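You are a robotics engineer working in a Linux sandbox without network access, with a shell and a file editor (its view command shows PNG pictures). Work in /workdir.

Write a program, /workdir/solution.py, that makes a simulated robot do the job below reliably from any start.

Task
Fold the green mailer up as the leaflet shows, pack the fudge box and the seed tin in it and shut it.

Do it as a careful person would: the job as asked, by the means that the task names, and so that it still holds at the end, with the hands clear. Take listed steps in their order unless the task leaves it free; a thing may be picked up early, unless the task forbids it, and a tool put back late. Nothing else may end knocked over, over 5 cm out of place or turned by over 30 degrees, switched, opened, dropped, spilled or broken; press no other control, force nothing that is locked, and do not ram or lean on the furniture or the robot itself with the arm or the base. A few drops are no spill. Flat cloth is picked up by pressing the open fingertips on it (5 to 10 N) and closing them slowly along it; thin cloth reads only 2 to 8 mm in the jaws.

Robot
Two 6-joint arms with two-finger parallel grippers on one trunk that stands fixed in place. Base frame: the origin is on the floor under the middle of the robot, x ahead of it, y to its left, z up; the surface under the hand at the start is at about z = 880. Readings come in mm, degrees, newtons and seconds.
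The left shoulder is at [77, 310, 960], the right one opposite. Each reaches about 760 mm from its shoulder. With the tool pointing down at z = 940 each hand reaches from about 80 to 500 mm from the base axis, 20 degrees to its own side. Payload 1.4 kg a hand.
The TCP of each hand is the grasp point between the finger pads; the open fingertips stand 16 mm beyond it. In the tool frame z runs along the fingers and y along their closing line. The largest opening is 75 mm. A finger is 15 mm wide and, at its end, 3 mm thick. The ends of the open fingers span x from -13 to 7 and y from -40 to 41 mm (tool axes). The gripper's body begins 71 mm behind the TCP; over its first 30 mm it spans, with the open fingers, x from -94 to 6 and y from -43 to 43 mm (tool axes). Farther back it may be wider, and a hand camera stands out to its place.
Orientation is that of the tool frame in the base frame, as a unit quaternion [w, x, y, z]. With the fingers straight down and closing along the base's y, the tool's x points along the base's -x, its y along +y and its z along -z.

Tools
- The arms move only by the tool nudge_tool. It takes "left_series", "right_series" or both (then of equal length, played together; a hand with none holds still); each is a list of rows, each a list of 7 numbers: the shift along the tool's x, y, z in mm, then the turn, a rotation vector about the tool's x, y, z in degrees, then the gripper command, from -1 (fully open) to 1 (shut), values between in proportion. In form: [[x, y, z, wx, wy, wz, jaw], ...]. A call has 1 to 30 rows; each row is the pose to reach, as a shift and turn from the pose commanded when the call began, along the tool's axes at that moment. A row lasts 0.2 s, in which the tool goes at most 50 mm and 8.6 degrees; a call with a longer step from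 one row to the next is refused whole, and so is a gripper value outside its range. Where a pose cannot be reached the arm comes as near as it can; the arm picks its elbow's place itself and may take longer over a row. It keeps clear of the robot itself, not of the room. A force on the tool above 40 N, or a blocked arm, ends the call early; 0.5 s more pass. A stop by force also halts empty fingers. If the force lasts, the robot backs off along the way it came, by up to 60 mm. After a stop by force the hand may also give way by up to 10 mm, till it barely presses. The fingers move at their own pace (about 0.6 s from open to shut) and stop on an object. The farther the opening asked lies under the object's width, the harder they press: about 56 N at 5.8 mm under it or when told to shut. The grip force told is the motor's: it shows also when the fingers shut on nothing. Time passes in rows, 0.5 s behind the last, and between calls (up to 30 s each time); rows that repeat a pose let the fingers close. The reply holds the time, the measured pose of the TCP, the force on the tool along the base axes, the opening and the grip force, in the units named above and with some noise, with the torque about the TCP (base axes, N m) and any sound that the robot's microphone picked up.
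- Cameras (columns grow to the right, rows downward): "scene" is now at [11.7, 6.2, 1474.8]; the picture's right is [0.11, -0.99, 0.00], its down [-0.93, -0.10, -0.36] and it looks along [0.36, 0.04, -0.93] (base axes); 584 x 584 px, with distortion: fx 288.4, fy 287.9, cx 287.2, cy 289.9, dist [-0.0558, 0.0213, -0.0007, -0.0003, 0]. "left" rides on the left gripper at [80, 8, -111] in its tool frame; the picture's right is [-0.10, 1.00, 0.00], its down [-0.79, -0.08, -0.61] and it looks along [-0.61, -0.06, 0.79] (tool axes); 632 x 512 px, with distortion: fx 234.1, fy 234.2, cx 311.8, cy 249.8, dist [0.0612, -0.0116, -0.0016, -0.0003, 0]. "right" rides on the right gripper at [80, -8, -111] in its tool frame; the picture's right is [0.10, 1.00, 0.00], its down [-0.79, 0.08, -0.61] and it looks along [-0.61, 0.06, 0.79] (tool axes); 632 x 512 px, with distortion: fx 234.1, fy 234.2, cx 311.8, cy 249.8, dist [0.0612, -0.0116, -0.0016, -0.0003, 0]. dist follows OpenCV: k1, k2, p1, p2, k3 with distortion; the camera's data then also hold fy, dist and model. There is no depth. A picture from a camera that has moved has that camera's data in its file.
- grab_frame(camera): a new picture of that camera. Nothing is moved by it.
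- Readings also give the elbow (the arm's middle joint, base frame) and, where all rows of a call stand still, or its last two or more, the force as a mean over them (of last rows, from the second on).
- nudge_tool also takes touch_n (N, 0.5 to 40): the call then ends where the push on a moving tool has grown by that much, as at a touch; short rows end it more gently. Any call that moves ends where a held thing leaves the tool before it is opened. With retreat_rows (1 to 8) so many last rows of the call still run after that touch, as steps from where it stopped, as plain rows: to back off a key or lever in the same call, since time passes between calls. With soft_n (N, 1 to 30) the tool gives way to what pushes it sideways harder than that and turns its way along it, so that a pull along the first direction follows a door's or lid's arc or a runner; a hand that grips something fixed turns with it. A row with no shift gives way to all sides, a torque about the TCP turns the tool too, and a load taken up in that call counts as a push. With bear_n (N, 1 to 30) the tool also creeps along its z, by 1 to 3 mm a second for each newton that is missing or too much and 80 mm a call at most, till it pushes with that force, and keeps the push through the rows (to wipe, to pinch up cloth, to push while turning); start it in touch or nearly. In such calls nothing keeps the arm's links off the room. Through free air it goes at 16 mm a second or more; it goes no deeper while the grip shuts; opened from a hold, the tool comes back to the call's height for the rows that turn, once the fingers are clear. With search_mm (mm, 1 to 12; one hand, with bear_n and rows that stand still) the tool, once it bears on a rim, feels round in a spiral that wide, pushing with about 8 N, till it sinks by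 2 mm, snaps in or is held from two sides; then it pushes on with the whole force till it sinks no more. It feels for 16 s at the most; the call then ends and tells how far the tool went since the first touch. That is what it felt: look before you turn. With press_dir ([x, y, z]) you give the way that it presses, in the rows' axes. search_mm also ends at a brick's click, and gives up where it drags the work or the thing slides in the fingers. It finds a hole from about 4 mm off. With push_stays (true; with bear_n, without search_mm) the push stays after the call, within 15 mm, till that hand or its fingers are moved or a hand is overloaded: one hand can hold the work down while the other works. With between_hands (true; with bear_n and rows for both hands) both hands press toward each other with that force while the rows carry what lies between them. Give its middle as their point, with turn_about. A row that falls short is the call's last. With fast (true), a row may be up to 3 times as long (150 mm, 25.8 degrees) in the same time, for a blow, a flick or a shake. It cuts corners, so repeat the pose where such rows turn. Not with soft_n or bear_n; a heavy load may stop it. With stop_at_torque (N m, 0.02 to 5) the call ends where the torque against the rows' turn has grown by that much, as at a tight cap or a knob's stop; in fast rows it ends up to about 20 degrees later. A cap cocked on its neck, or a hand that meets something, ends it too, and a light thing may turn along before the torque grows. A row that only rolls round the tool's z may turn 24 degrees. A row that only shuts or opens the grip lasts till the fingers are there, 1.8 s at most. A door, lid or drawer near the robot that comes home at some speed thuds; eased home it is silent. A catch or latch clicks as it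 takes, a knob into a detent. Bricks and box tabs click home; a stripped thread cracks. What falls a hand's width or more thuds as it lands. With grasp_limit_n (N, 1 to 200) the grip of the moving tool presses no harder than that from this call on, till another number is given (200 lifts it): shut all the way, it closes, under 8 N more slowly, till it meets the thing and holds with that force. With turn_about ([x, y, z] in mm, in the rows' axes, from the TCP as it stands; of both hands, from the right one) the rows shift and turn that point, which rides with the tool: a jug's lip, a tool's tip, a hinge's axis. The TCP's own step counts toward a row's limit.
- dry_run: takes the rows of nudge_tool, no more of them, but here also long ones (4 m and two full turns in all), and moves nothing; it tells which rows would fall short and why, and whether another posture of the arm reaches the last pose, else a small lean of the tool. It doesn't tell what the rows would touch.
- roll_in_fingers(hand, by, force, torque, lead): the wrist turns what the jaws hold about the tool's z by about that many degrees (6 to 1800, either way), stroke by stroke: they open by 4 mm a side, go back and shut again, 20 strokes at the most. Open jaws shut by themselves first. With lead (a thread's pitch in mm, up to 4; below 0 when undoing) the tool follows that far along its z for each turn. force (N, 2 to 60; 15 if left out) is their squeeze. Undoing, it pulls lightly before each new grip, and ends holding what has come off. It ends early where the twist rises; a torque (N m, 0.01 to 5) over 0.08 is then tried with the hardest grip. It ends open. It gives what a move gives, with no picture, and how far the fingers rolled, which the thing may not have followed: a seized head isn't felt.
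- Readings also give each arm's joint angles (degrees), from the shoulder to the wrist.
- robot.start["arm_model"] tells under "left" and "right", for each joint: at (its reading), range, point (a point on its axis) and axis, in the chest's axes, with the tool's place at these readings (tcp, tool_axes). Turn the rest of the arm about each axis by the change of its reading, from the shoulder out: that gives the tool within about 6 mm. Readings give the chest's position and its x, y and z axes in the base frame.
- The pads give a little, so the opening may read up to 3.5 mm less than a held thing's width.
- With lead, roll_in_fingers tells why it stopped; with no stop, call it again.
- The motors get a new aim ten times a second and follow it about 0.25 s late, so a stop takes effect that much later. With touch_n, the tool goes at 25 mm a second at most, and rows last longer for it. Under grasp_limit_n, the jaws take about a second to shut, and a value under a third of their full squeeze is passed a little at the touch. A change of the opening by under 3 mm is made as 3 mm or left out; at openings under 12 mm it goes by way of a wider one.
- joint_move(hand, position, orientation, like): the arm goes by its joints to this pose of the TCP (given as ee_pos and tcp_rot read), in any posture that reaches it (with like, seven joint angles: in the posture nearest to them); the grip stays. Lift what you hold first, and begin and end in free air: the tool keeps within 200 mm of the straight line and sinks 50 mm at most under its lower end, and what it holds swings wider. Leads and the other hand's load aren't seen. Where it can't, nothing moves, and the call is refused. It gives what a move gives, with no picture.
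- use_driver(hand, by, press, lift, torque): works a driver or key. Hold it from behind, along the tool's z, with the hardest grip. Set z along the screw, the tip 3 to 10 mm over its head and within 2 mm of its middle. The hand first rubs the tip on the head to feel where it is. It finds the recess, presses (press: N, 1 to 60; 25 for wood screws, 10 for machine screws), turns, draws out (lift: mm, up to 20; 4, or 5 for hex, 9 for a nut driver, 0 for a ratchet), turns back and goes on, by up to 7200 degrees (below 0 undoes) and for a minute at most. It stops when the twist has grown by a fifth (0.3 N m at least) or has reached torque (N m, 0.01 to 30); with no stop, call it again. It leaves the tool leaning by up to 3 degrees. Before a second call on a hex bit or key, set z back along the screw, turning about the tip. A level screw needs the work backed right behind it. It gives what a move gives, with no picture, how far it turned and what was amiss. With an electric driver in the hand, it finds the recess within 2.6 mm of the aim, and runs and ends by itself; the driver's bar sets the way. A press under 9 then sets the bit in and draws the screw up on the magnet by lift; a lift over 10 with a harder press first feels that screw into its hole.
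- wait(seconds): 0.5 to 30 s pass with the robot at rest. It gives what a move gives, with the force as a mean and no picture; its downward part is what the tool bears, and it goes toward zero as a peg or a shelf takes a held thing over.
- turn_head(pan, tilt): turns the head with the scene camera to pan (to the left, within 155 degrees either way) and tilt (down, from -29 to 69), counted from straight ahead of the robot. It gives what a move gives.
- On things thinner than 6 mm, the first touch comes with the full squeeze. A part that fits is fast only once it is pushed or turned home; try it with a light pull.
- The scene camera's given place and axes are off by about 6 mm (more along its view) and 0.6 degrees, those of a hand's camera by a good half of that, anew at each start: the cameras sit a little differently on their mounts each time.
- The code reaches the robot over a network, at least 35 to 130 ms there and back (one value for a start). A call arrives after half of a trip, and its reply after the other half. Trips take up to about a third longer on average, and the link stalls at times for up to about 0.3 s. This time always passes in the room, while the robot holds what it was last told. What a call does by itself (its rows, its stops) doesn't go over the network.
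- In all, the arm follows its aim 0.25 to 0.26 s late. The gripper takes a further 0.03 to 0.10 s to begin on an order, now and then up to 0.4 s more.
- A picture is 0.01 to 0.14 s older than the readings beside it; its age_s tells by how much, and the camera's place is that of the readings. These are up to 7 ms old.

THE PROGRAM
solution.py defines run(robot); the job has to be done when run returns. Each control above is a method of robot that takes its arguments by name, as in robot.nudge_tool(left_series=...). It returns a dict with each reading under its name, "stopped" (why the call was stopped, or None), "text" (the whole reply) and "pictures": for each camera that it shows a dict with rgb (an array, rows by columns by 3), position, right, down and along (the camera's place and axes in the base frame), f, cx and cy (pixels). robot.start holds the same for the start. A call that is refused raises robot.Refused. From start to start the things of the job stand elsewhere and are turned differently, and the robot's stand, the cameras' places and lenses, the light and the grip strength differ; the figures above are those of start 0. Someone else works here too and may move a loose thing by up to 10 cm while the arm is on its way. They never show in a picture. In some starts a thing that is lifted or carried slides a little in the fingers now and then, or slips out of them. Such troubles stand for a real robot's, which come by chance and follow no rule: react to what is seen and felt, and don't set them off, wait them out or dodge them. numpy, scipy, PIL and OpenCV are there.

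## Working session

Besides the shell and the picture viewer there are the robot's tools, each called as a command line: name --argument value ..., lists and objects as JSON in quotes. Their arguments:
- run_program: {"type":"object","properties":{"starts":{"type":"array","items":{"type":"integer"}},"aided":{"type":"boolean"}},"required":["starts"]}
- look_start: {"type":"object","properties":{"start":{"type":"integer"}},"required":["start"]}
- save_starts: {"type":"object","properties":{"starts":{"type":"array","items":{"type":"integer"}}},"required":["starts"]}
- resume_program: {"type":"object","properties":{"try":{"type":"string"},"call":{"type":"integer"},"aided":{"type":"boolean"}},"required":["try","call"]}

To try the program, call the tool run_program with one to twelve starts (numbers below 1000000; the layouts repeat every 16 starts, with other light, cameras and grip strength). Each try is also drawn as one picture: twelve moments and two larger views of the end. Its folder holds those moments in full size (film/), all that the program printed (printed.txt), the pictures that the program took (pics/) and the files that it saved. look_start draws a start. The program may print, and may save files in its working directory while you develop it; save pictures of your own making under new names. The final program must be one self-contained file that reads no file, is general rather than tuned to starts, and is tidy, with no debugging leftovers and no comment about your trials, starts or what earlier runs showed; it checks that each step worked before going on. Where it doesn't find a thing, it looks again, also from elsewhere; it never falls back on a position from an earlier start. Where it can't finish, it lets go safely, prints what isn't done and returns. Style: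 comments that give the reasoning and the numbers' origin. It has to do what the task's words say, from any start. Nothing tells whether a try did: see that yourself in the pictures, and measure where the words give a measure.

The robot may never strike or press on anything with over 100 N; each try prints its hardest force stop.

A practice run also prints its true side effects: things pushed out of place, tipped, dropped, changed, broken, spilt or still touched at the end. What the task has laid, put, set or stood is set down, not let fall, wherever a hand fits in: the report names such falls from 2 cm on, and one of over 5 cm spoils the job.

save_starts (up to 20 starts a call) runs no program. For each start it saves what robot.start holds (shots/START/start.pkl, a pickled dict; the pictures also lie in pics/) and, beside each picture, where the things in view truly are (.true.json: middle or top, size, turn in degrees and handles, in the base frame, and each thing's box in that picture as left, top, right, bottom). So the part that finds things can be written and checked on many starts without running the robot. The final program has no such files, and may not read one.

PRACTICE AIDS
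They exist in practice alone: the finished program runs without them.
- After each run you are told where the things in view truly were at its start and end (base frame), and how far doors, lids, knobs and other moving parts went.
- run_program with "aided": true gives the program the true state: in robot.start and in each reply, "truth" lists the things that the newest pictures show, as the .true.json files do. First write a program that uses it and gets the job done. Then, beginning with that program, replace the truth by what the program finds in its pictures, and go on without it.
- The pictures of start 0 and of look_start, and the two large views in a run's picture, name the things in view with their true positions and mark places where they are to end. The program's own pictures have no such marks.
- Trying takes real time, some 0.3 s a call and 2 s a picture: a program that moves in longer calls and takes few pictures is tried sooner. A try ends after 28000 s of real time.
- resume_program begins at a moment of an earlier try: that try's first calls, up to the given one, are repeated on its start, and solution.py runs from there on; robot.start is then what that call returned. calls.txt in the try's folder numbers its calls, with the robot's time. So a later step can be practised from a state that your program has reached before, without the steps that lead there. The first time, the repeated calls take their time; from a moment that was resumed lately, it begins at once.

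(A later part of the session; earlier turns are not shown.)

run_program --starts '[52,55,61,62,56,60,49,48,50,51,53,54]' --aided true

```text
start 52: the program ran to its end; ended at 704 s after 499 calls; force stops 0; side effects: none; picture: runs/077_start52/film.png
truly, at the start (base frame, mm): green mailer middle [484.0, 166.0, 741.0], turned -62.0 degrees; fudge box middle [507.0, -293.0, 759.0], turned 24.0 degrees; green mailer inside top [487.0, 168.0, 743.0], turned -62.0 degrees; seed tin middle [543.0, -386.0, 758.0], turned 17.0 degrees; green mailer left inner wall middle [385.0, 353.0, 741.0], turned to 0.0 degrees (shut 90.0, open 0.0); green mailer left wall top middle [401.0, 322.0, 741.0], turned to 0.0 degrees (shut 90.0, open 0.0); green mailer left outer wall middle [418.0, 290.0, 741.0], turned to 0.0 degrees (shut 90.0, open 0.0); coffee bean beaker middle [440.0, -700.0, 920.0], turned 90.0 degrees; green mailer left back ear middle [507.0, 331.0, 741.0], turned to 0.0 degrees (shut 90.0, open 0.0); green mailer left front ear middle [335.0, 239.0, 741.0], turned to -0.0 degrees (shut 90.0, open 0.0); green mailer left lid wing middle [602.0, 365.0, 741.0], turned to 0.0 degrees (shut 90.0, open 0.0); sponge middle [585.0, -605.0, 896.0]; gift board middle [525.0, -340.0, 744.0], turned 21.0 degrees; green mailer back wall middle [572.0, 212.0, 741.0], turned to -0.0 degrees (shut 90.0, open 0.0); green mailer front wall middle [397.0, 120.0, 741.0], turned to 0.0 degrees (shut 90.0, open 0.0); green mailer lid middle [658.0, 257.0, 741.0], turned to 0.0 degrees (shut 90.0, open 0.0)
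truly, at the end (base frame, mm): green mailer middle [382.0, 49.0, 741.0], turned -83.0 degrees; fudge box middle [372.0, 84.0, 753.0], turned 7.0 degrees; green mailer inside top [386.0, 50.0, 743.0], turned -83.0 degrees; seed tin middle [383.0, 13.0, 752.0], turned 5.0 degrees; green mailer left lid wing middle [385.0, 142.0, 855.0], turned to 103.2 degrees (shut 90.0, open 0.0); green mailer right lid wing middle [408.0, -39.0, 855.0], turned to 103.4 degrees (shut 90.0, open 0.0); green mailer left wall top middle [368.0, 154.0, 807.0], turned to 81.0 degrees (shut 90.0, open 0.0); green mailer right wall top middle [395.0, -55.0, 807.0], turned to 79.8 degrees (shut 90.0, open 0.0); green mailer left outer wall middle [368.0, 157.0, 774.0], turned to 89.6 degrees (shut 90.0, open 0.0); green mailer left inner wall middle [369.0, 150.0, 776.0], turned to 98.3 degrees (shut 90.0, open 0.0); green mailer left front ear middle [332.0, 149.0, 773.0], turned to 89.6 degrees (shut 90.0, open 0.0); green mailer right outer wall middle [396.0, -58.0, 774.0], turned to 89.7 degrees (shut 90.0, open 0.0); green mailer right inner wall middle [395.0, -51.0, 776.0], turned to 99.4 degrees (shut 90.0, open 0.0); green mailer right front ear middle [359.0, -60.0, 773.0], turned to 89.6 degrees (shut 90.0, open 0.0); green mailer tuck flap middle [374.0, 48.0, 947.0], turned to 7.2 degrees (shut 90.0, open 0.0); green mailer lid middle [418.0, 54.0, 865.0], turned to 25.3 degrees (shut 90.0, open 0.0)
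truly, parts that move: green mailer left inner wall turns from 90 (shut) to 0 (open) degrees: 0 at the start, 0 to 109.6 on the way, 98.3 at the end; green mailer left wall top turns from 90 (shut) to 0 (open) degrees: 0 at the start, 0 to 99 on the way, 81 at the end; green mailer left outer wall turns from 90 (shut) to 0 (open) degrees: 0 at the start, 0 to 90.4 on the way, 89.6 at the end; green mailer left back ear turns from 90 (shut) to 0 (open) degrees: 0 at the start, -1 to 155.1 on the way, 89.6 at the end; green mailer left front ear turns from 90 (shut) to 0 (open) degrees: -0 at the start, -28.4 to 172 on the way, 89.6 at the end; green mailer left lid wing turns from 90 (shut) to 0 (open) degrees: 0 at the start, -22 to 172 on the way, 103.2 at the end; green mailer back wall turns from 90 (shut) to 0 (open) degrees: -0 at the start, -0 to 91.2 on the way, 91 at the end; green mailer front wall turns from 90 (shut) to 0 (open) degrees: 0 at the start, 0 to 147.3 on the way, 89.5 at the end
lock the right side: the tabs do not click
fold wings and flap in: the flap does not give way
fold wings and flap in: the flap does not give way
fold wings and flap in: the flap does not give way

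start 55: the program ran to its end; ended at 488 s after 325 calls; force stops 0; side effects: none; picture: runs/077_start55/film.png
truly, at the start (base frame, mm): green mailer middle [334.0, 149.0, 741.0], turned -77.0 degrees; fudge box middle [591.0, -39.0, 759.0], turned 18.0 degrees; green mailer inside top [338.0, 150.0, 743.0], turned -77.0 degrees; seed tin middle [616.0, -136.0, 758.0], turned 11.0 degrees; green mailer left outer wall middle [302.0, 286.0, 741.0], turned to 0.0 degrees (shut 90.0, open 0.0); green mailer left wall top middle [294.0, 321.0, 741.0], turned to 0.0 degrees (shut 90.0, open 0.0); green mailer left back ear middle [398.0, 303.0, 741.0], turned to 0.0 degrees (shut 90.0, open 0.0); green mailer back wall middle [431.0, 172.0, 741.0], turned to -0.0 degrees (shut 90.0, open 0.0); green mailer left front ear middle [208.0, 258.0, 741.0], turned to -0.0 degrees (shut 90.0, open 0.0); green mailer front wall middle [238.0, 127.0, 741.0], turned to 0.0 degrees (shut 90.0, open 0.0); green mailer left inner wall middle [286.0, 356.0, 741.0], turned to 0.0 degrees (shut 90.0, open 0.0); green mailer left lid wing middle [499.0, 313.0, 741.0], turned to 0.0 degrees (shut 90.0, open 0.0); green mailer lid middle [526.0, 194.0, 741.0], turned to 0.0 degrees (shut 90.0, open 0.0); green mailer right outer wall middle [367.0, 12.0, 741.0], turned to 0.0 degrees (shut 90.0, open 0.0); green mailer right back ear middle [460.0, 40.0, 741.0], turned to 0.0 degrees (shut 90.0, open 0.0); green mailer right front ear middle [270.0, -4.0, 741.0], turned to -0.0 degrees (shut 90.0, open 0.0)
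truly, at the end (base frame, mm): green mailer middle [374.0, 41.0, 741.0], turned -90.0 degrees; fudge box middle [591.0, -39.0, 759.0], turned 18.0 degrees; green mailer inside top [378.0, 41.0, 743.0], turned -90.0 degrees; seed tin middle [616.0, -136.0, 758.0], turned 11.0 degrees; green mailer right lid wing middle [444.0, -80.0, 873.0], turned to 0.1 degrees (shut 90.0, open 0.0); green mailer left lid wing middle [445.0, 163.0, 873.0], turned to -4.0 degrees (shut 90.0, open 0.0); green mailer left wall top middle [374.0, 146.0, 807.0], turned to 80.3 degrees (shut 90.0, open 0.0); green mailer right wall top middle [375.0, -64.0, 807.0], turned to 81.4 degrees (shut 90.0, open 0.0); green mailer left front ear middle [337.0, 146.0, 773.0], turned to 89.6 degrees (shut 90.0, open 0.0); green mailer left outer wall middle [374.0, 150.0, 774.0], turned to 89.6 degrees (shut 90.0, open 0.0); green mailer left inner wall middle [374.0, 143.0, 776.0], turned to 99.0 degrees (shut 90.0, open 0.0); green mailer right outer wall middle [375.0, -67.0, 774.0], turned to 89.6 degrees (shut 90.0, open 0.0); green mailer right back ear middle [412.0, -64.0, 773.0], turned to 89.6 degrees (shut 90.0, open 0.0); green mailer right inner wall middle [375.0, -60.0, 775.0], turned to 97.9 degrees (shut 90.0, open 0.0); green mailer left back ear middle [411.0, 146.0, 773.0], turned to 89.6 degrees (shut 90.0, open 0.0); green mailer right front ear middle [338.0, -64.0, 773.0], turned to 89.6 degrees (shut 90.0, open 0.0)
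truly, parts that move: green mailer left outer wall turns from 90 (shut) to 0 (open) degrees: 0 at the start, 0 to 90.4 on the way, 89.6 at the end; green mailer left wall top turns from 90 (shut) to 0 (open) degrees: 0 at the start, 0 to 98.5 on the way, 80.3 at the end; green mailer left back ear turns from 90 (shut) to 0 (open) degrees: 0 at the start, -0.1 to 158.3 on the way, 89.6 at the end; green mailer back wall turns from 90 (shut) to 0 (open) degrees: -0 at the start, -0 to 89.4 on the way, 89.4 at the end; green mailer left front ear turns from 90 (shut) to 0 (open) degrees: -0 at the start, -54.6 to 172 on the way, 89.6 at the end; green mailer front wall turns from 90 (shut) to 0 (open) degrees: 0 at the start, 0 to 153.9 on the way, 89.4 at the end; green mailer left inner wall turns from 90 (shut) to 0 (open) degrees: 0 at the start, 0 to 108.7 on the way, 99 at the end; green mailer left lid wing turns from 90 (shut) to 0 (open) degrees: 0 at the start, -22.6 to 22.7 on the way, -4 at the end
pack the fudge box: the fudge box is not in the hand
pack the fudge box: the fudge box is not in the hand
pack the fudge box: the fudge box is not in the hand
pack the fudge box: the fudge box is not in the hand

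start 61: the program ran to its end; ended at 678 s after 468 calls; force stops 0; side effects: none; picture: runs/077_start61/film.png
truly, at the start (base frame, mm): green mailer middle [466.0, 216.0, 741.0], turned -88.0 degrees; fudge box middle [380.0, -174.0, 759.0], turned 16.0 degrees; green mailer inside top [470.0, 217.0, 743.0], turned -88.0 degrees; seed tin middle [402.0, -271.0, 758.0], turned 9.0 degrees; green mailer front wall middle [367.0, 213.0, 741.0], turned to 0.0 degrees (shut 90.0, open 0.0); green mailer right front ear middle [373.0, 78.0, 741.0], turned to -0.0 degrees (shut 90.0, open 0.0); coffee bean beaker middle [440.0, -600.0, 920.0], turned 90.0 degrees; green mailer right outer wall middle [471.0, 75.0, 741.0], turned to 0.0 degrees (shut 90.0, open 0.0); green mailer left front ear middle [363.0, 347.0, 741.0], turned to -0.0 degrees (shut 90.0, open 0.0); green mailer right wall top middle [473.0, 40.0, 741.0], turned to 0.0 degrees (shut 90.0, open 0.0); green mailer right inner wall middle [474.0, 4.0, 741.0], turned to 0.0 degrees (shut 90.0, open 0.0); green mailer left outer wall middle [460.0, 357.0, 741.0], turned to 0.0 degrees (shut 90.0, open 0.0); green mailer back wall middle [565.0, 220.0, 741.0], turned to -0.0 degrees (shut 90.0, open 0.0); green mailer right back ear middle [569.0, 85.0, 741.0], turned to 0.0 degrees (shut 90.0, open 0.0); green mailer left wall top middle [459.0, 393.0, 741.0], turned to 0.0 degrees (shut 90.0, open 0.0); sponge middle [585.0, -505.0, 896.0]
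truly, at the end (base frame, mm): green mailer middle [383.0, 50.0, 741.0], turned -81.0 degrees; fudge box middle [377.0, 84.0, 753.0], turned 7.0 degrees; green mailer inside top [387.0, 51.0, 743.0], turned -81.0 degrees; seed tin middle [390.0, 14.0, 752.0], turned 8.0 degrees; green mailer left lid wing middle [386.0, 143.0, 858.0], turned to 103.2 degrees (shut 90.0, open 0.0); green mailer right lid wing middle [415.0, -37.0, 858.0], turned to 103.4 degrees (shut 90.0, open 0.0); green mailer left wall top middle [367.0, 154.0, 807.0], turned to 80.8 degrees (shut 90.0, open 0.0); green mailer right wall top middle [400.0, -54.0, 807.0], turned to 82.0 degrees (shut 90.0, open 0.0); green mailer left outer wall middle [366.0, 158.0, 774.0], turned to 89.6 degrees (shut 90.0, open 0.0); green mailer left inner wall middle [367.0, 150.0, 776.0], turned to 98.5 degrees (shut 90.0, open 0.0); green mailer left front ear middle [331.0, 148.0, 773.0], turned to 89.6 degrees (shut 90.0, open 0.0); green mailer right outer wall middle [400.0, -57.0, 774.0], turned to 89.6 degrees (shut 90.0, open 0.0); gift board middle [391.0, -222.0, 744.0], turned 13.0 degrees; green mailer right inner wall middle [399.0, -50.0, 775.0], turned to 97.3 degrees (shut 90.0, open 0.0); green mailer right front ear middle [364.0, -59.0, 773.0], turned to 89.6 degrees (shut 90.0, open 0.0); green mailer tuck flap middle [383.0, 50.0, 951.0], turned to 6.4 degrees (shut 90.0, open 0.0)
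truly, parts that move: green mailer front wall turns from 90 (shut) to 0 (open) degrees: 0 at the start, 0 to 150.8 on the way, 89.6 at the end; green mailer right front ear turns from 90 (shut) to 0 (open) degrees: -0 at the start, -43.3 to 156.6 on the way, 89.6 at the end; green mailer right outer wall turns from 90 (shut) to 0 (open) degrees: 0 at the start, -0.1 to 90.8 on the way, 89.6 at the end; green mailer left front ear turns from 90 (shut) to 0 (open) degrees: -0 at the start, -43.3 to 172 on the way, 89.6 at the end; green mailer right wall top turns from 90 (shut) to 0 (open) degrees: 0 at the start, -0.5 to 99.3 on the way, 82 at the end; green mailer right inner wall turns from 90 (shut) to 0 (open) degrees: 0 at the start, 0 to 107.9 on the way, 97.3 at the end; green mailer left outer wall turns from 90 (shut) to 0 (open) degrees: 0 at the start, 0 to 90.4 on the way, 89.6 at the end; green mailer back wall turns from 90 (shut) to 0 (open) degrees: -0 at the start, -0 to 91.2 on the way, 91.1 at the end
pack the fudge box: the fudge box is not in the hand
fold wings and flap in: the flap does not give way
fold wings and flap in: the flap does not give way
fold wings and flap in: the flap does not give way

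start 62: the program ran to its end; ended at 744 s after 496 calls; force stops 0; side effects: none; picture: runs/077_start62/film.png
truly, at the start (base frame, mm): green mailer middle [367.0, 2.0, 741.0], turned -93.0 degrees; fudge box middle [516.0, -264.0, 759.0], turned 18.0 degrees; green mailer inside top [371.0, 1.0, 743.0], turned -93.0 degrees; seed tin middle [542.0, -361.0, 758.0], turned 11.0 degrees; green mailer front wall middle [268.0, 7.0, 741.0], turned to 0.0 degrees (shut 90.0, open 0.0); green mailer left front ear middle [277.0, 142.0, 741.0], turned to -0.0 degrees (shut 90.0, open 0.0); green mailer left outer wall middle [375.0, 142.0, 741.0], turned to 0.0 degrees (shut 90.0, open 0.0); green mailer left wall top middle [377.0, 178.0, 741.0], turned to 0.0 degrees (shut 90.0, open 0.0); green mailer left inner wall middle [379.0, 213.0, 741.0], turned to 0.0 degrees (shut 90.0, open 0.0); green mailer right front ear middle [262.0, -127.0, 741.0], turned to -0.0 degrees (shut 90.0, open 0.0); green mailer back wall middle [466.0, -4.0, 741.0], turned to -0.0 degrees (shut 90.0, open 0.0); green mailer left back ear middle [472.0, 131.0, 741.0], turned to 0.0 degrees (shut 90.0, open 0.0); green mailer right outer wall middle [359.0, -139.0, 741.0], turned to 0.0 degrees (shut 90.0, open 0.0); coffee bean beaker middle [440.0, -700.0, 920.0], turned 90.0 degrees; green mailer right wall top middle [357.0, -175.0, 741.0], turned to 0.0 degrees (shut 90.0, open 0.0); green mailer right back ear middle [457.0, -139.0, 741.0], turned to 0.0 degrees (shut 90.0, open 0.0)
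truly, at the end (base frame, mm): green mailer middle [375.0, 50.0, 741.0], turned -78.0 degrees; fudge box middle [363.0, 82.0, 753.0], turned 11.0 degrees; green mailer inside top [379.0, 50.0, 743.0], turned -78.0 degrees; seed tin middle [377.0, 10.0, 752.0], turned 8.0 degrees; green mailer left lid wing middle [397.0, 148.0, 873.0], turned to 103.3 degrees (shut 90.0, open 0.0); green mailer left wall top middle [353.0, 153.0, 807.0], turned to 81.5 degrees (shut 90.0, open 0.0); green mailer right lid wing middle [435.0, -31.0, 873.0], turned to 103.6 degrees (shut 90.0, open 0.0); green mailer right wall top middle [396.0, -53.0, 807.0], turned to 82.3 degrees (shut 90.0, open 0.0); green mailer left outer wall middle [353.0, 156.0, 774.0], turned to 89.6 degrees (shut 90.0, open 0.0); green mailer left inner wall middle [354.0, 149.0, 775.0], turned to 97.8 degrees (shut 90.0, open 0.0); green mailer left back ear middle [389.0, 160.0, 773.0], turned to 89.6 degrees (shut 90.0, open 0.0); green mailer left front ear middle [317.0, 145.0, 773.0], turned to 89.6 degrees (shut 90.0, open 0.0); green mailer right outer wall middle [397.0, -57.0, 774.0], turned to 89.6 degrees (shut 90.0, open 0.0); green mailer right inner wall middle [396.0, -50.0, 775.0], turned to 97.0 degrees (shut 90.0, open 0.0); green mailer right front ear middle [360.0, -61.0, 773.0], turned to 89.6 degrees (shut 90.0, open 0.0); green mailer lid middle [439.0, 63.0, 871.0], turned to -0.2 degrees (shut 90.0, open 0.0)
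truly, parts that move: green mailer front wall turns from 90 (shut) to 0 (open) degrees: 0 at the start, 0 to 156.2 on the way, 89.6 at the end; green mailer left front ear turns from 90 (shut) to 0 (open) degrees: -0 at the start, -62.1 to 171 on the way, 89.6 at the end; green mailer left outer wall turns from 90 (shut) to 0 (open) degrees: 0 at the start, 0 to 90.4 on the way, 89.6 at the end; green mailer left wall top turns from 90 (shut) to 0 (open) degrees: 0 at the start, 0 to 98.1 on the way, 81.5 at the end; green mailer left inner wall turns from 90 (shut) to 0 (open) degrees: 0 at the start, 0 to 107.2 on the way, 97.8 at the end; green mailer right front ear turns from 90 (shut) to 0 (open) degrees: -0 at the start, -62.1 to 156.1 on the way, 89.6 at the end; green mailer back wall turns from 90 (shut) to 0 (open) degrees: -0 at the start, -0 to 91.1 on the way, 90.4 at the end; green mailer left back ear turns from 90 (shut) to 0 (open) degrees: 0 at the start, -1.6 to 160 on the way, 89.6 at the end
fold wings and flap in: the flap does not give way
fold wings and flap in: the flap does not give way
fold wings and flap in: the flap does not give way
fold wings and flap in: the flap does not give way

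start 56: the program ran to its end; ended at 241 s after 181 calls; force stops 0; side effects: none; picture: runs/077_start56/film.png
truly, at the start (base frame, mm): green mailer middle [329.0, 183.0, 741.0], turned -98.0 degrees; fudge box middle [489.0, -236.0, 759.0], turned -169.0 degrees; green mailer inside top [333.0, 183.0, 743.0], turned -98.0 degrees; seed tin middle [475.0, -136.0, 758.0], turned -177.0 degrees; coffee bean beaker middle [340.0, -650.0, 920.0], turned 90.0 degrees; sponge middle [485.0, -555.0, 896.0]; green mailer back wall middle [427.0, 170.0, 741.0], turned to -0.0 degrees (shut 90.0, open 0.0); green mailer left outer wall middle [347.0, 323.0, 741.0], turned to 0.0 degrees (shut 90.0, open 0.0); green mailer left back ear middle [443.0, 304.0, 741.0], turned to 0.0 degrees (shut 90.0, open 0.0); green mailer front wall middle [231.0, 196.0, 741.0], turned to 0.0 degrees (shut 90.0, open 0.0); green mailer left wall top middle [352.0, 358.0, 741.0], turned to 0.0 degrees (shut 90.0, open 0.0); green mailer left front ear middle [250.0, 330.0, 741.0], turned to -0.0 degrees (shut 90.0, open 0.0); green mailer left inner wall middle [357.0, 393.0, 741.0], turned to 0.0 degrees (shut 90.0, open 0.0); green mailer lid middle [523.0, 157.0, 741.0], turned to 0.0 degrees (shut 90.0, open 0.0); green mailer right outer wall middle [310.0, 43.0, 741.0], turned to 0.0 degrees (shut 90.0, open 0.0); green mailer right back ear middle [408.0, 36.0, 741.0], turned to 0.0 degrees (shut 90.0, open 0.0)
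truly, at the end (base frame, mm): green mailer middle [500.0, -177.0, 798.0], turned -157.0 degrees; green mailer inside top [502.0, -181.0, 798.0], turned -157.0 degrees; seed tin middle [436.0, -177.0, 758.0], turned -162.0 degrees; green mailer left front ear middle [598.0, -66.0, 859.0], turned to -20.0 degrees (shut 90.0, open 0.0); green mailer front wall middle [479.0, -126.0, 858.0], turned to 73.9 degrees (shut 90.0, open 0.0); green mailer right back ear middle [411.0, -314.0, 771.0], turned to 0.8 degrees (shut 90.0, open 0.0); green mailer right outer wall middle [370.0, -231.0, 797.0], turned to -1.8 degrees (shut 90.0, open 0.0); green mailer right lid wing middle [461.0, -401.0, 769.0], turned to 0.0 degrees (shut 90.0, open 0.0); green mailer right wall top middle [336.0, -244.0, 796.0], turned to 0.9 degrees (shut 90.0, open 0.0); green mailer right inner wall middle [304.0, -258.0, 796.0], turned to 1.0 degrees (shut 90.0, open 0.0); green mailer right front ear middle [352.0, -169.0, 859.0], turned to -17.8 degrees (shut 90.0, open 0.0); sponge middle [485.0, -555.0, 896.0]; green mailer left outer wall middle [630.0, -123.0, 798.0], turned to -0.6 degrees (shut 90.0, open 0.0); green mailer back wall middle [536.0, -263.0, 770.0], turned to 24.8 degrees (shut 90.0, open 0.0); gift board middle [460.0, -228.0, 744.0], turned -154.0 degrees; green mailer left wall top middle [663.0, -109.0, 798.0], turned to 0.8 degrees (shut 90.0, open 0.0)
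truly, parts that move: green mailer back wall turns from 90 (shut) to 0 (open) degrees: -0 at the start, -0 to 77.1 on the way, 24.8 at the end; green mailer left outer wall turns from 90 (shut) to 0 (open) degrees: 0 at the start, -1.3 to 5.9 on the way, -0.6 at the end; green mailer left back ear turns from 90 (shut) to 0 (open) degrees: 0 at the start, 0 to 2.4 on the way, 1 at the end; green mailer front wall turns from 90 (shut) to 0 (open) degrees: 0 at the start, 0 to 150.8 on the way, 73.9 at the end; green mailer left wall top turns from 90 (shut) to 0 (open) degrees: 0 at the start, -0.2 to 0.9 on the way, 0.8 at the end; green mailer left front ear turns from 90 (shut) to 0 (open) degrees: -0 at the start, -43.4 to -0 on the way, -20 at the end; green mailer left inner wall turns from 90 (shut) to 0 (open) degrees: 0 at the start, 0 to 2.9 on the way, 0.9 at the end; green mailer lid turns from 90 (shut) to 0 (open) degrees: 0 at the start, -2.8 to 6.7 on the way, -1 at the end
raise the back wall: the left hand cannot reach
raise the back wall: the left hand cannot reach
raise the back wall: the mailer does not lie still
raise the back wall: the right hand has missed the card

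start 60: the program ran to its end; ended at 40 s after 28 calls; force stops 0; side effects: none; picture: runs/077_start60/film.png
truly, at the start (base frame, mm): green mailer middle [440.0, 82.0, 741.0], turned -68.0 degrees; fudge box middle [514.0, -257.0, 759.0], turned -104.0 degrees; green mailer inside top [444.0, 84.0, 743.0], turned -68.0 degrees; seed tin middle [419.0, -227.0, 758.0], turned -111.0 degrees; coffee bean beaker middle [390.0, -650.0, 920.0], turned 90.0 degrees; green mailer front wall middle [348.0, 46.0, 741.0], turned to 0.0 degrees (shut 90.0, open 0.0); green mailer left front ear middle [299.0, 171.0, 741.0], turned to -0.0 degrees (shut 90.0, open 0.0); sponge middle [535.0, -555.0, 896.0]; green mailer left outer wall middle [387.0, 213.0, 741.0], turned to 0.0 degrees (shut 90.0, open 0.0); green mailer left wall top middle [374.0, 246.0, 741.0], turned to 0.0 degrees (shut 90.0, open 0.0); green mailer right front ear middle [399.0, -79.0, 741.0], turned to -0.0 degrees (shut 90.0, open 0.0); green mailer left inner wall middle [361.0, 279.0, 741.0], turned to 0.0 degrees (shut 90.0, open 0.0); green mailer back wall middle [532.0, 119.0, 741.0], turned to -0.0 degrees (shut 90.0, open 0.0); green mailer right outer wall middle [492.0, -48.0, 741.0], turned to 0.0 degrees (shut 90.0, open 0.0); green mailer left back ear middle [480.0, 244.0, 741.0], turned to 0.0 degrees (shut 90.0, open 0.0); green mailer right wall top middle [506.0, -82.0, 741.0], turned to 0.0 degrees (shut 90.0, open 0.0)
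truly, at the end (base frame, mm): green mailer middle [440.0, 82.0, 741.0], turned -68.0 degrees; fudge box middle [514.0, -257.0, 759.0], turned -104.0 degrees; green mailer inside top [444.0, 84.0, 743.0], turned -68.0 degrees; seed tin middle [419.0, -227.0, 758.0], turned -111.0 degrees; green mailer left inner wall middle [361.0, 279.0, 741.0], turned to 0.0 degrees (shut 90.0, open 0.0); coffee bean beaker middle [390.0, -650.0, 920.0], turned 90.0 degrees; sponge middle [535.0, -555.0, 896.0]; green mailer left wall top middle [374.0, 246.0, 741.0], turned to 0.0 degrees (shut 90.0, open 0.0); gift board middle [467.0, -242.0, 744.0], turned -107.0 degrees; green mailer left outer wall middle [387.0, 213.0, 741.0], turned to 0.0 degrees (shut 90.0, open 0.0); green mailer left back ear middle [480.0, 244.0, 741.0], turned to 0.0 degrees (shut 90.0, open 0.0); green mailer left front ear middle [299.0, 171.0, 741.0], turned to -0.0 degrees (shut 90.0, open 0.0); green mailer right front ear middle [399.0, -79.0, 741.0], turned to -0.0 degrees (shut 90.0, open 0.0); green mailer left lid wing middle [578.0, 269.0, 741.0], turned to 0.0 degrees (shut 90.0, open 0.0); green mailer right inner wall middle [519.0, -115.0, 741.0], turned to 0.0 degrees (shut 90.0, open 0.0); green mailer right wall top middle [506.0, -82.0, 741.0], turned to 0.0 degrees (shut 90.0, open 0.0)
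truly, parts that move: green mailer front wall turns from 90 (shut) to 0 (open) degrees: 0 at the start, 0 to 0 on the way, 0 at the end; green mailer left front ear turns from 90 (shut) to 0 (open) degrees: -0 at the start, -0 to -0 on the way, -0 at the end; green mailer left outer wall turns from 90 (shut) to 0 (open) degrees: 0 at the start, 0 to 0 on the way, 0 at the end; green mailer left wall top turns from 90 (shut) to 0 (open) degrees: 0 at the start, 0 to 0 on the way, 0 at the end; green mailer right front ear turns from 90 (shut) to 0 (open) degrees: -0 at the start, -0 to -0 on the way, -0 at the end; green mailer left inner wall turns from 90 (shut) to 0 (open) degrees: 0 at the start, 0 to 0 on the way, 0 at the end; green mailer back wall turns from 90 (shut) to 0 (open) degrees: -0 at the start, -0 to -0 on the way, -0 at the end; green mailer right outer wall turns from 90 (shut) to 0 (open) degrees: 0 at the start, 0 to 0 on the way, 0 at the end

start 49: the program ran to its end; ended at 419 s after 289 calls; force stops 1, the hardest at 54 N; side effects: gift fudge broken; gift fudge was dropped, not set down; fudge box was let fall 17 cm into its place; picture: runs/077_start49/film.png
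truly, at the start (base frame, mm): green mailer middle [369.0, 151.0, 741.0], turned -92.0 degrees; fudge box middle [481.0, -165.0, 759.0], turned -50.0 degrees; green mailer inside top [373.0, 151.0, 743.0], turned -92.0 degrees; seed tin middle [401.0, -225.0, 758.0], turned -57.0 degrees; coffee bean beaker middle [390.0, -600.0, 920.0], turned 90.0 degrees; green mailer front wall middle [270.0, 154.0, 741.0], turned to 0.0 degrees (shut 90.0, open 0.0); green mailer left outer wall middle [373.0, 292.0, 741.0], turned to 0.0 degrees (shut 90.0, open 0.0); green mailer left front ear middle [275.0, 289.0, 741.0], turned to -0.0 degrees (shut 90.0, open 0.0); green mailer back wall middle [468.0, 149.0, 741.0], turned to -0.0 degrees (shut 90.0, open 0.0); green mailer left wall top middle [374.0, 328.0, 741.0], turned to 0.0 degrees (shut 90.0, open 0.0); green mailer left back ear middle [470.0, 283.0, 741.0], turned to 0.0 degrees (shut 90.0, open 0.0); green mailer left inner wall middle [375.0, 363.0, 741.0], turned to 0.0 degrees (shut 90.0, open 0.0); sponge middle [535.0, -505.0, 896.0]; green mailer right outer wall middle [365.0, 10.0, 741.0], turned to 0.0 degrees (shut 90.0, open 0.0); green mailer right front ear middle [268.0, 19.0, 741.0], turned to -0.0 degrees (shut 90.0, open 0.0); green mailer right back ear middle [463.0, 14.0, 741.0], turned to 0.0 degrees (shut 90.0, open 0.0)
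truly, at the end (base frame, mm): green mailer middle [501.0, 59.0, 808.0], turned -109.0 degrees; fudge box middle [371.0, 1.0, 750.0], turned 172.0 degrees; green mailer inside top [503.0, 59.0, 804.0], turned -109.0 degrees; seed tin middle [401.0, -225.0, 758.0], turned -57.0 degrees; green mailer right wall top middle [528.0, -62.0, 810.0], turned to 81.9 degrees (shut 90.0, open 0.0); green mailer right outer wall middle [496.0, -54.0, 809.0], turned to 89.6 degrees (shut 90.0, open 0.0); green mailer left outer wall middle [568.0, 151.0, 809.0], turned to 89.7 degrees (shut 90.0, open 0.0); green mailer left inner wall middle [567.0, 144.0, 809.0], turned to 98.5 degrees (shut 90.0, open 0.0); green mailer left wall top middle [598.0, 137.0, 810.0], turned to 80.8 degrees (shut 90.0, open 0.0); gift board middle [441.0, -195.0, 744.0], turned -53.0 degrees; green mailer right lid wing middle [587.0, -99.0, 743.0], turned to 0.8 degrees (shut 90.0, open 0.0); green mailer front wall middle [530.0, 49.0, 875.0], turned to 91.1 degrees (shut 90.0, open 0.0); green mailer left lid wing middle [667.0, 130.0, 743.0], turned to 0.3 degrees (shut 90.0, open 0.0); green mailer lid middle [625.0, 16.0, 743.0], turned to -3.1 degrees (shut 90.0, open 0.0); green mailer tuck flap middle [714.0, -16.0, 742.0], turned to 0.5 degrees (shut 90.0, open 0.0); green mailer leaflet middle [843.0, 277.0, 873.0], turned -100.0 degrees
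truly, parts that move: green mailer front wall turns from 90 (shut) to 0 (open) degrees: 0 at the start, 0 to 155.6 on the way, 91.1 at the end; green mailer left outer wall turns from 90 (shut) to 0 (open) degrees: 0 at the start, 0 to 90.4 on the way, 89.7 at the end; green mailer left front ear turns from 90 (shut) to 0 (open) degrees: -0 at the start, -60.1 to 168.8 on the way, 89.6 at the end; green mailer back wall turns from 90 (shut) to 0 (open) degrees: -0 at the start, -0 to 90.7 on the way, 90.6 at the end; green mailer left wall top turns from 90 (shut) to 0 (open) degrees: 0 at the start, 0 to 99 on the way, 80.8 at the end; green mailer left back ear turns from 90 (shut) to 0 (open) degrees: 0 at the start, -1.3 to 159.8 on the way, 89.6 at the end; green mailer left inner wall turns from 90 (shut) to 0 (open) degrees: 0 at the start, 0 to 109.8 on the way, 98.5 at the end; green mailer right outer wall turns from 90 (shut) to 0 (open) degrees: 0 at the start, -0.1 to 90.6 on the way, 89.6 at the end
pack the fudge box: stopped in row 6 (right hand): the force on the tool passed its limit at 54 N (the readings are from after the stop); the commanded pose is now the measured one
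pack the fudge box: it is out of reach
pack the fudge box: it is out of reach
pack the fudge box: it is out of reach

start 48: the program ran to its end; ended at 710 s after 479 calls; force stops 0; side effects: none; picture: runs/077_start48/film.png
truly, at the start (base frame, mm): green mailer middle [352.0, 92.0, 741.0], turned -76.0 degrees; fudge box middle [465.0, -228.0, 759.0], turned 94.0 degrees; green mailer inside top [356.0, 93.0, 743.0], turned -76.0 degrees; seed tin middle [565.0, -226.0, 758.0], turned 87.0 degrees; coffee bean beaker middle [390.0, -600.0, 920.0], turned 90.0 degrees; green mailer front wall middle [257.0, 67.0, 741.0], turned to 0.0 degrees (shut 90.0, open 0.0); sponge middle [535.0, -505.0, 896.0]; green mailer left outer wall middle [317.0, 229.0, 741.0], turned to 0.0 degrees (shut 90.0, open 0.0); green mailer back wall middle [448.0, 117.0, 741.0], turned to -0.0 degrees (shut 90.0, open 0.0); green mailer left front ear middle [224.0, 198.0, 741.0], turned to -0.0 degrees (shut 90.0, open 0.0); green mailer right outer wall middle [388.0, -44.0, 741.0], turned to 0.0 degrees (shut 90.0, open 0.0); green mailer left wall top middle [308.0, 263.0, 741.0], turned to 0.0 degrees (shut 90.0, open 0.0); green mailer right front ear middle [291.0, -63.0, 741.0], turned to -0.0 degrees (shut 90.0, open 0.0); green mailer left back ear middle [413.0, 247.0, 741.0], turned to 0.0 degrees (shut 90.0, open 0.0); green mailer right wall top middle [397.0, -79.0, 741.0], turned to 0.0 degrees (shut 90.0, open 0.0); green mailer left inner wall middle [299.0, 298.0, 741.0], turned to 0.0 degrees (shut 90.0, open 0.0)
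truly, at the end (base frame, mm): green mailer middle [381.0, 49.0, 741.0], turned -86.0 degrees; fudge box middle [375.0, 84.0, 753.0], turned 4.0 degrees; green mailer inside top [385.0, 50.0, 743.0], turned -86.0 degrees; seed tin middle [402.0, 16.0, 752.0], turned 2.0 degrees; green mailer left lid wing middle [389.0, 141.0, 855.0], turned to 103.2 degrees (shut 90.0, open 0.0); green mailer right lid wing middle [401.0, -41.0, 855.0], turned to 103.3 degrees (shut 90.0, open 0.0); green mailer left wall top middle [374.0, 154.0, 807.0], turned to 81.5 degrees (shut 90.0, open 0.0); green mailer right wall top middle [388.0, -56.0, 807.0], turned to 82.3 degrees (shut 90.0, open 0.0); green mailer left outer wall middle [374.0, 158.0, 774.0], turned to 89.6 degrees (shut 90.0, open 0.0); green mailer left front ear middle [337.0, 152.0, 773.0], turned to 89.6 degrees (shut 90.0, open 0.0); green mailer left inner wall middle [374.0, 150.0, 775.0], turned to 97.8 degrees (shut 90.0, open 0.0); green mailer right outer wall middle [388.0, -59.0, 774.0], turned to 89.6 degrees (shut 90.0, open 0.0); green mailer right inner wall middle [388.0, -52.0, 775.0], turned to 97.0 degrees (shut 90.0, open 0.0); green mailer right front ear middle [351.0, -58.0, 773.0], turned to 89.6 degrees (shut 90.0, open 0.0); green mailer tuck flap middle [371.0, 49.0, 946.0], turned to 8.6 degrees (shut 90.0, open 0.0); gift board middle [515.0, -227.0, 744.0], turned 91.0 degrees
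truly, parts that move: green mailer front wall turns from 90 (shut) to 0 (open) degrees: 0 at the start, 0 to 151.8 on the way, 89.6 at the end; green mailer left outer wall turns from 90 (shut) to 0 (open) degrees: 0 at the start, 0 to 90.4 on the way, 89.6 at the end; green mailer back wall turns from 90 (shut) to 0 (open) degrees: -0 at the start, -0 to 91.2 on the way, 91 at the end; green mailer left front ear turns from 90 (shut) to 0 (open) degrees: -0 at the start, -47.1 to 172 on the way, 89.6 at the end; green mailer right outer wall turns from 90 (shut) to 0 (open) degrees: 0 at the start, -0.1 to 91.8 on the way, 89.6 at the end; green mailer left wall top turns from 90 (shut) to 0 (open) degrees: 0 at the start, 0 to 99 on the way, 81.5 at the end; green mailer right front ear turns from 90 (shut) to 0 (open) degrees: -0 at the start, -47.1 to 159.3 on the way, 89.6 at the end; green mailer left back ear turns from 90 (shut) to 0 (open) degrees: 0 at the start, -0.3 to 157.4 on the way, 89.6 at the end
pack the seed tin: the seed tin does not lie still
fold wings and flap in: the flap does not give way
fold wings and flap in: the flap does not give way
fold wings and flap in: the flap does not give way

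start 50: the program ran to its end; ended at 768 s after 508 calls; force stops 0; side effects: none; picture: runs/077_start50/film.png
truly, at the start (base frame, mm): green mailer middle [428.0, 110.0, 741.0], turned -31.0 degrees; fudge box middle [400.0, -291.0, 759.0], turned 65.0 degrees; green mailer inside top [430.0, 114.0, 743.0], turned -31.0 degrees; seed tin middle [488.0, -338.0, 758.0], turned 58.0 degrees; green mailer left lid wing middle [427.0, 342.0, 741.0], turned to 0.0 degrees (shut 90.0, open 0.0); coffee bean beaker middle [390.0, -700.0, 920.0], turned 90.0 degrees; green mailer left back ear middle [364.0, 264.0, 741.0], turned to 0.0 degrees (shut 90.0, open 0.0); sponge middle [535.0, -605.0, 896.0]; green mailer tuck flap middle [579.0, 358.0, 741.0], turned to -0.0 degrees (shut 90.0, open 0.0); green mailer lid middle [530.0, 278.0, 741.0], turned to 0.0 degrees (shut 90.0, open 0.0); green mailer left inner wall middle [247.0, 221.0, 741.0], turned to 0.0 degrees (shut 90.0, open 0.0); gift board middle [444.0, -314.0, 744.0], turned 62.0 degrees; green mailer left wall top middle [277.0, 203.0, 741.0], turned to 0.0 degrees (shut 90.0, open 0.0); green mailer left outer wall middle [307.0, 184.0, 741.0], turned to 0.0 degrees (shut 90.0, open 0.0); green mailer back wall middle [479.0, 195.0, 741.0], turned to -0.0 degrees (shut 90.0, open 0.0); green mailer right lid wing middle [634.0, 216.0, 741.0], turned to 0.0 degrees (shut 90.0, open 0.0)
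truly, at the end (base frame, mm): green mailer middle [394.0, 49.0, 741.0], turned -85.0 degrees; fudge box middle [391.0, 86.0, 753.0], turned 4.0 degrees; green mailer inside top [398.0, 49.0, 743.0], turned -85.0 degrees; seed tin middle [395.0, 14.0, 752.0], turned 2.0 degrees; green mailer left lid wing middle [404.0, 141.0, 858.0], turned to 103.2 degrees (shut 90.0, open 0.0); green mailer right lid wing middle [419.0, -41.0, 858.0], turned to 103.3 degrees (shut 90.0, open 0.0); green mailer left wall top middle [386.0, 154.0, 807.0], turned to 81.3 degrees (shut 90.0, open 0.0); green mailer right wall top middle [403.0, -56.0, 807.0], turned to 81.5 degrees (shut 90.0, open 0.0); green mailer left outer wall middle [385.0, 157.0, 774.0], turned to 89.6 degrees (shut 90.0, open 0.0); green mailer left front ear middle [349.0, 151.0, 773.0], turned to 89.6 degrees (shut 90.0, open 0.0); green mailer left inner wall middle [386.0, 150.0, 775.0], turned to 98.0 degrees (shut 90.0, open 0.0); green mailer right outer wall middle [403.0, -59.0, 774.0], turned to 89.6 degrees (shut 90.0, open 0.0); green mailer right inner wall middle [403.0, -52.0, 775.0], turned to 97.8 degrees (shut 90.0, open 0.0); green mailer right front ear middle [366.0, -59.0, 773.0], turned to 89.6 degrees (shut 90.0, open 0.0); green mailer tuck flap middle [390.0, 48.0, 948.0], turned to 14.0 degrees (shut 90.0, open 0.0); green mailer lid middle [433.0, 52.0, 866.0], turned to 22.6 degrees (shut 90.0, open 0.0)
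truly, parts that move: green mailer left lid wing turns from 90 (shut) to 0 (open) degrees: 0 at the start, -23.1 to 172 on the way, 103.2 at the end; green mailer left back ear turns from 90 (shut) to 0 (open) degrees: 0 at the start, -1.3 to 161 on the way, 89.6 at the end; green mailer tuck flap turns from 90 (shut) to 0 (open) degrees: -0 at the start, -1.8 to 33.3 on the way, 14 at the end; green mailer lid turns from 90 (shut) to 0 (open) degrees: 0 at the start, -7.9 to 45.8 on the way, 22.6 at the end; green mailer left inner wall turns from 90 (shut) to 0 (open) degrees: 0 at the start, 0 to 109.1 on the way, 98 at the end; green mailer left wall top turns from 90 (shut) to 0 (open) degrees: 0 at the start, 0 to 98.9 on the way, 81.3 at the end; green mailer left outer wall turns from 90 (shut) to 0 (open) degrees: 0 at the start, 0 to 90.4 on the way, 89.6 at the end; green mailer back wall turns from 90 (shut) to 0 (open) degrees: -0 at the start, -0 to 91.2 on the way, 91.1 at the end
fold wings and flap in: the flap does not give way
fold wings and flap in: the flap does not give way
fold wings and flap in: the flap does not give way

start 51: the program ran to its end; ended at 714 s after 507 calls; force stops 0; side effects: none; picture: runs/077_start51/film.png
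truly, at the start (base frame, mm): green mailer middle [331.0, 84.0, 741.0], turned -59.0 degrees; fudge box middle [416.0, -285.0, 759.0], turned 120.0 degrees; green mailer inside top [335.0, 86.0, 743.0], turned -59.0 degrees; seed tin middle [505.0, -240.0, 758.0], turned 113.0 degrees; coffee bean beaker middle [340.0, -650.0, 920.0], turned 90.0 degrees; sponge middle [485.0, -555.0, 896.0]; green mailer front wall middle [247.0, 33.0, 741.0], turned to 0.0 degrees (shut 90.0, open 0.0); green mailer left front ear middle [178.0, 149.0, 741.0], turned to -0.0 degrees (shut 90.0, open 0.0); green mailer left outer wall middle [258.0, 204.0, 741.0], turned to 0.0 degrees (shut 90.0, open 0.0); green mailer right front ear middle [318.0, -82.0, 741.0], turned to -0.0 degrees (shut 90.0, open 0.0); green mailer back wall middle [416.0, 135.0, 741.0], turned to -0.0 degrees (shut 90.0, open 0.0); green mailer right outer wall middle [404.0, -37.0, 741.0], turned to 0.0 degrees (shut 90.0, open 0.0); green mailer left wall top middle [240.0, 235.0, 741.0], turned to 0.0 degrees (shut 90.0, open 0.0); green mailer right wall top middle [423.0, -67.0, 741.0], turned to 0.0 degrees (shut 90.0, open 0.0); green mailer left back ear middle [345.0, 250.0, 741.0], turned to 0.0 degrees (shut 90.0, open 0.0); green mailer left inner wall middle [221.0, 265.0, 741.0], turned to 0.0 degrees (shut 90.0, open 0.0)
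truly, at the end (base frame, mm): green mailer middle [374.0, 51.0, 741.0], turned -79.0 degrees; fudge box middle [368.0, 84.0, 753.0], turned -167.0 degrees; green mailer inside top [378.0, 52.0, 743.0], turned -79.0 degrees; seed tin middle [381.0, 18.0, 752.0], turned -171.0 degrees; green mailer left lid wing middle [396.0, 148.0, 872.0], turned to 103.3 degrees (shut 90.0, open 0.0); green mailer left wall top middle [354.0, 154.0, 807.0], turned to 81.1 degrees (shut 90.0, open 0.0); green mailer right lid wing middle [430.0, -31.0, 872.0], turned to 103.5 degrees (shut 90.0, open 0.0); green mailer right wall top middle [394.0, -52.0, 807.0], turned to 82.2 degrees (shut 90.0, open 0.0); green mailer left outer wall middle [354.0, 158.0, 774.0], turned to 89.6 degrees (shut 90.0, open 0.0); green mailer left inner wall middle [355.0, 151.0, 776.0], turned to 98.2 degrees (shut 90.0, open 0.0); green mailer left back ear middle [390.0, 161.0, 772.0], turned to 89.6 degrees (shut 90.0, open 0.0); green mailer left front ear middle [318.0, 147.0, 773.0], turned to 89.6 degrees (shut 90.0, open 0.0); green mailer right outer wall middle [394.0, -56.0, 774.0], turned to 89.6 degrees (shut 90.0, open 0.0); green mailer right inner wall middle [393.0, -49.0, 775.0], turned to 97.1 degrees (shut 90.0, open 0.0); green mailer right front ear middle [357.0, -59.0, 773.0], turned to 89.6 degrees (shut 90.0, open 0.0); gift board middle [460.0, -263.0, 744.0], turned 117.0 degrees
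truly, parts that move: green mailer front wall turns from 90 (shut) to 0 (open) degrees: 0 at the start, 0 to 154.3 on the way, 89.6 at the end; green mailer left front ear turns from 90 (shut) to 0 (open) degrees: -0 at the start, -55.8 to 168 on the way, 89.6 at the end; green mailer left outer wall turns from 90 (shut) to 0 (open) degrees: 0 at the start, 0 to 90.4 on the way, 89.6 at the end; green mailer right front ear turns from 90 (shut) to 0 (open) degrees: -0 at the start, -55.8 to 160.4 on the way, 89.6 at the end; green mailer back wall turns from 90 (shut) to 0 (open) degrees: -0 at the start, -0 to 91.1 on the way, 90.7 at the end; green mailer right outer wall turns from 90 (shut) to 0 (open) degrees: 0 at the start, 0 to 90.9 on the way, 89.6 at the end; green mailer left wall top turns from 90 (shut) to 0 (open) degrees: 0 at the start, 0 to 98.9 on the way, 81.1 at the end; green mailer right wall top turns from 90 (shut) to 0 (open) degrees: 0 at the start, -0.6 to 99.3 on the way, 82.2 at the end
raise the front wall: the blank lay too near and had to be slid out first
fold wings and flap in: the flap does not give way
fold wings and flap in: the flap does not give way
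fold wings and flap in: the flap does not give way
fold wings and flap in: the flap does not give way

start 53: the program ran to its end; ended at 644 s after 461 calls; force stops 0; side effects: none; picture: runs/077_start53/film.png
truly, at the start (base frame, mm): green mailer middle [310.0, 138.0, 741.0], turned -79.0 degrees; fudge box middle [300.0, -295.0, 759.0], turned 153.0 degrees; green mailer inside top [314.0, 138.0, 743.0], turned -79.0 degrees; seed tin middle [350.0, -209.0, 758.0], turned 146.0 degrees; green mailer back wall middle [407.0, 157.0, 741.0], turned to -0.0 degrees (shut 90.0, open 0.0); green mailer front wall middle [213.0, 118.0, 741.0], turned to 0.0 degrees (shut 90.0, open 0.0); green mailer right outer wall middle [338.0, -1.0, 741.0], turned to 0.0 degrees (shut 90.0, open 0.0); gift board middle [325.0, -252.0, 744.0], turned 150.0 degrees; green mailer right back ear middle [433.0, 25.0, 741.0], turned to 0.0 degrees (shut 90.0, open 0.0); green mailer right front ear middle [241.0, -14.0, 741.0], turned to -0.0 degrees (shut 90.0, open 0.0); green mailer right wall top middle [345.0, -36.0, 741.0], turned to 0.0 degrees (shut 90.0, open 0.0); green mailer left outer wall middle [282.0, 276.0, 741.0], turned to 0.0 degrees (shut 90.0, open 0.0); green mailer right inner wall middle [352.0, -70.0, 741.0], turned to 0.0 degrees (shut 90.0, open 0.0); green mailer left back ear middle [379.0, 289.0, 741.0], turned to 0.0 degrees (shut 90.0, open 0.0); green mailer left front ear middle [187.0, 250.0, 741.0], turned to -0.0 degrees (shut 90.0, open 0.0); green mailer lid middle [503.0, 177.0, 741.0], turned to 0.0 degrees (shut 90.0, open 0.0)
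truly, at the end (base frame, mm): green mailer middle [380.0, 51.0, 741.0], turned -80.0 degrees; fudge box middle [367.0, 89.0, 753.0], turned -171.0 degrees; green mailer inside top [384.0, 52.0, 743.0], turned -80.0 degrees; seed tin middle [381.0, 15.0, 752.0], turned -171.0 degrees; green mailer left lid wing middle [381.0, 144.0, 857.0], turned to 103.2 degrees (shut 90.0, open 0.0); green mailer left wall top middle [362.0, 155.0, 807.0], turned to 81.0 degrees (shut 90.0, open 0.0); green mailer right lid wing middle [413.0, -36.0, 857.0], turned to 103.4 degrees (shut 90.0, open 0.0); green mailer right wall top middle [399.0, -52.0, 807.0], turned to 81.8 degrees (shut 90.0, open 0.0); green mailer left outer wall middle [362.0, 158.0, 774.0], turned to 89.6 degrees (shut 90.0, open 0.0); green mailer left inner wall middle [363.0, 151.0, 776.0], turned to 98.3 degrees (shut 90.0, open 0.0); green mailer left front ear middle [326.0, 148.0, 773.0], turned to 89.6 degrees (shut 90.0, open 0.0); green mailer right outer wall middle [399.0, -56.0, 774.0], turned to 89.6 degrees (shut 90.0, open 0.0); green mailer right inner wall middle [398.0, -49.0, 775.0], turned to 97.5 degrees (shut 90.0, open 0.0); green mailer right front ear middle [362.0, -59.0, 773.0], turned to 89.6 degrees (shut 90.0, open 0.0); green mailer tuck flap middle [379.0, 51.0, 950.0], turned to 4.6 degrees (shut 90.0, open 0.0); green mailer lid middle [419.0, 58.0, 866.0], turned to 22.9 degrees (shut 90.0, open 0.0)
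truly, parts that move: green mailer back wall turns from 90 (shut) to 0 (open) degrees: -0 at the start, -0 to 91.2 on the way, 91.1 at the end; green mailer front wall turns from 90 (shut) to 0 (open) degrees: 0 at the start, 0 to 154.8 on the way, 89.5 at the end; green mailer right outer wall turns from 90 (shut) to 0 (open) degrees: 0 at the start, 0 to 90.5 on the way, 89.6 at the end; green mailer right back ear turns from 90 (shut) to 0 (open) degrees: 0 at the start, -1.3 to 163.4 on the way, 89.6 at the end; green mailer right front ear turns from 90 (shut) to 0 (open) degrees: -0 at the start, -57.5 to 157 on the way, 89.6 at the end; green mailer right wall top turns from 90 (shut) to 0 (open) degrees: 0 at the start, -0.6 to 99.4 on the way, 81.8 at the end; green mailer left outer wall turns from 90 (shut) to 0 (open) degrees: 0 at the start, 0 to 90.4 on the way, 89.6 at the end; green mailer right inner wall turns from 90 (shut) to 0 (open) degrees: 0 at the start, 0 to 106.6 on the way, 97.5 at the end
fold wings and flap in: the flap does not give way
fold wings and flap in: the flap does not give way
fold wings and flap in: the flap does not give way

start 54: the program ran to its end; ended at 629 s after 455 calls; force stops 0; side effects: none; picture: runs/077_start54/film.png
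truly, at the start (base frame, mm): green mailer middle [430.0, 118.0, 741.0], turned -112.0 degrees; fudge box middle [493.0, -296.0, 759.0], turned -76.0 degrees; green mailer inside top [434.0, 117.0, 743.0], turned -112.0 degrees; seed tin middle [395.0, -315.0, 758.0], turned -83.0 degrees; coffee bean beaker middle [440.0, -700.0, 920.0], turned 90.0 degrees; green mailer right front ear middle [288.0, 31.0, 741.0], turned to -0.0 degrees (shut 90.0, open 0.0); green mailer front wall middle [339.0, 156.0, 741.0], turned to 0.0 degrees (shut 90.0, open 0.0); green mailer right outer wall middle [376.0, -12.0, 741.0], turned to 0.0 degrees (shut 90.0, open 0.0); green mailer right wall top middle [363.0, -45.0, 741.0], turned to 0.0 degrees (shut 90.0, open 0.0); green mailer right inner wall middle [349.0, -78.0, 741.0], turned to 0.0 degrees (shut 90.0, open 0.0); green mailer right back ear middle [469.0, -44.0, 741.0], turned to 0.0 degrees (shut 90.0, open 0.0); green mailer back wall middle [522.0, 80.0, 741.0], turned to -0.0 degrees (shut 90.0, open 0.0); green mailer left front ear middle [391.0, 280.0, 741.0], turned to -0.0 degrees (shut 90.0, open 0.0); sponge middle [585.0, -605.0, 896.0]; green mailer left outer wall middle [484.0, 249.0, 741.0], turned to 0.0 degrees (shut 90.0, open 0.0); green mailer left wall top middle [498.0, 282.0, 741.0], turned to 0.0 degrees (shut 90.0, open 0.0)
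truly, at the end (base frame, mm): green mailer middle [382.0, 52.0, 741.0], turned -81.0 degrees; fudge box middle [375.0, 88.0, 753.0], turned 7.0 degrees; green mailer inside top [386.0, 53.0, 743.0], turned -81.0 degrees; seed tin middle [389.0, 14.0, 752.0], turned 8.0 degrees; green mailer left lid wing middle [385.0, 145.0, 858.0], turned to 103.2 degrees (shut 90.0, open 0.0); green mailer left wall top middle [366.0, 156.0, 807.0], turned to 81.0 degrees (shut 90.0, open 0.0); green mailer right lid wing middle [412.0, -36.0, 858.0], turned to 103.4 degrees (shut 90.0, open 0.0); green mailer right wall top middle [398.0, -52.0, 807.0], turned to 81.9 degrees (shut 90.0, open 0.0); green mailer left outer wall middle [366.0, 159.0, 774.0], turned to 89.6 degrees (shut 90.0, open 0.0); green mailer left inner wall middle [367.0, 152.0, 776.0], turned to 98.3 degrees (shut 90.0, open 0.0); green mailer left front ear middle [330.0, 150.0, 773.0], turned to 89.6 degrees (shut 90.0, open 0.0); green mailer right outer wall middle [398.0, -55.0, 774.0], turned to 89.6 degrees (shut 90.0, open 0.0); green mailer right inner wall middle [397.0, -48.0, 775.0], turned to 97.4 degrees (shut 90.0, open 0.0); green mailer right front ear middle [361.0, -57.0, 773.0], turned to 89.6 degrees (shut 90.0, open 0.0); green mailer tuck flap middle [381.0, 52.0, 951.0], turned to 4.9 degrees (shut 90.0, open 0.0); green mailer lid middle [421.0, 58.0, 866.0], turned to 22.6 degrees (shut 90.0, open 0.0)
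truly, parts that move: green mailer right front ear turns from 90 (shut) to 0 (open) degrees: -0 at the start, -49.6 to 155.3 on the way, 89.6 at the end; green mailer front wall turns from 90 (shut) to 0 (open) degrees: 0 at the start, 0 to 152.5 on the way, 89.5 at the end; green mailer right outer wall turns from 90 (shut) to 0 (open) degrees: 0 at the start, -0.1 to 90.6 on the way, 89.6 at the end; green mailer right wall top turns from 90 (shut) to 0 (open) degrees: 0 at the start, -0.6 to 99.4 on the way, 81.9 at the end; green mailer right inner wall turns from 90 (shut) to 0 (open) degrees: 0 at the start, 0 to 108.2 on the way, 97.4 at the end; green mailer right back ear turns from 90 (shut) to 0 (open) degrees: 0 at the start, -1.2 to 159.4 on the way, 89.6 at the end; green mailer back wall turns from 90 (shut) to 0 (open) degrees: -0 at the start, -0 to 91.2 on the way, 91.1 at the end; green mailer left front ear turns from 90 (shut) to 0 (open) degrees: -0 at the start, -44.3 to 172 on the way, 89.6 at the end
fold wings and flap in: the flap does not give way
fold wings and flap in: the flap does not give way
fold wings and flap in: the flap does not give way
```

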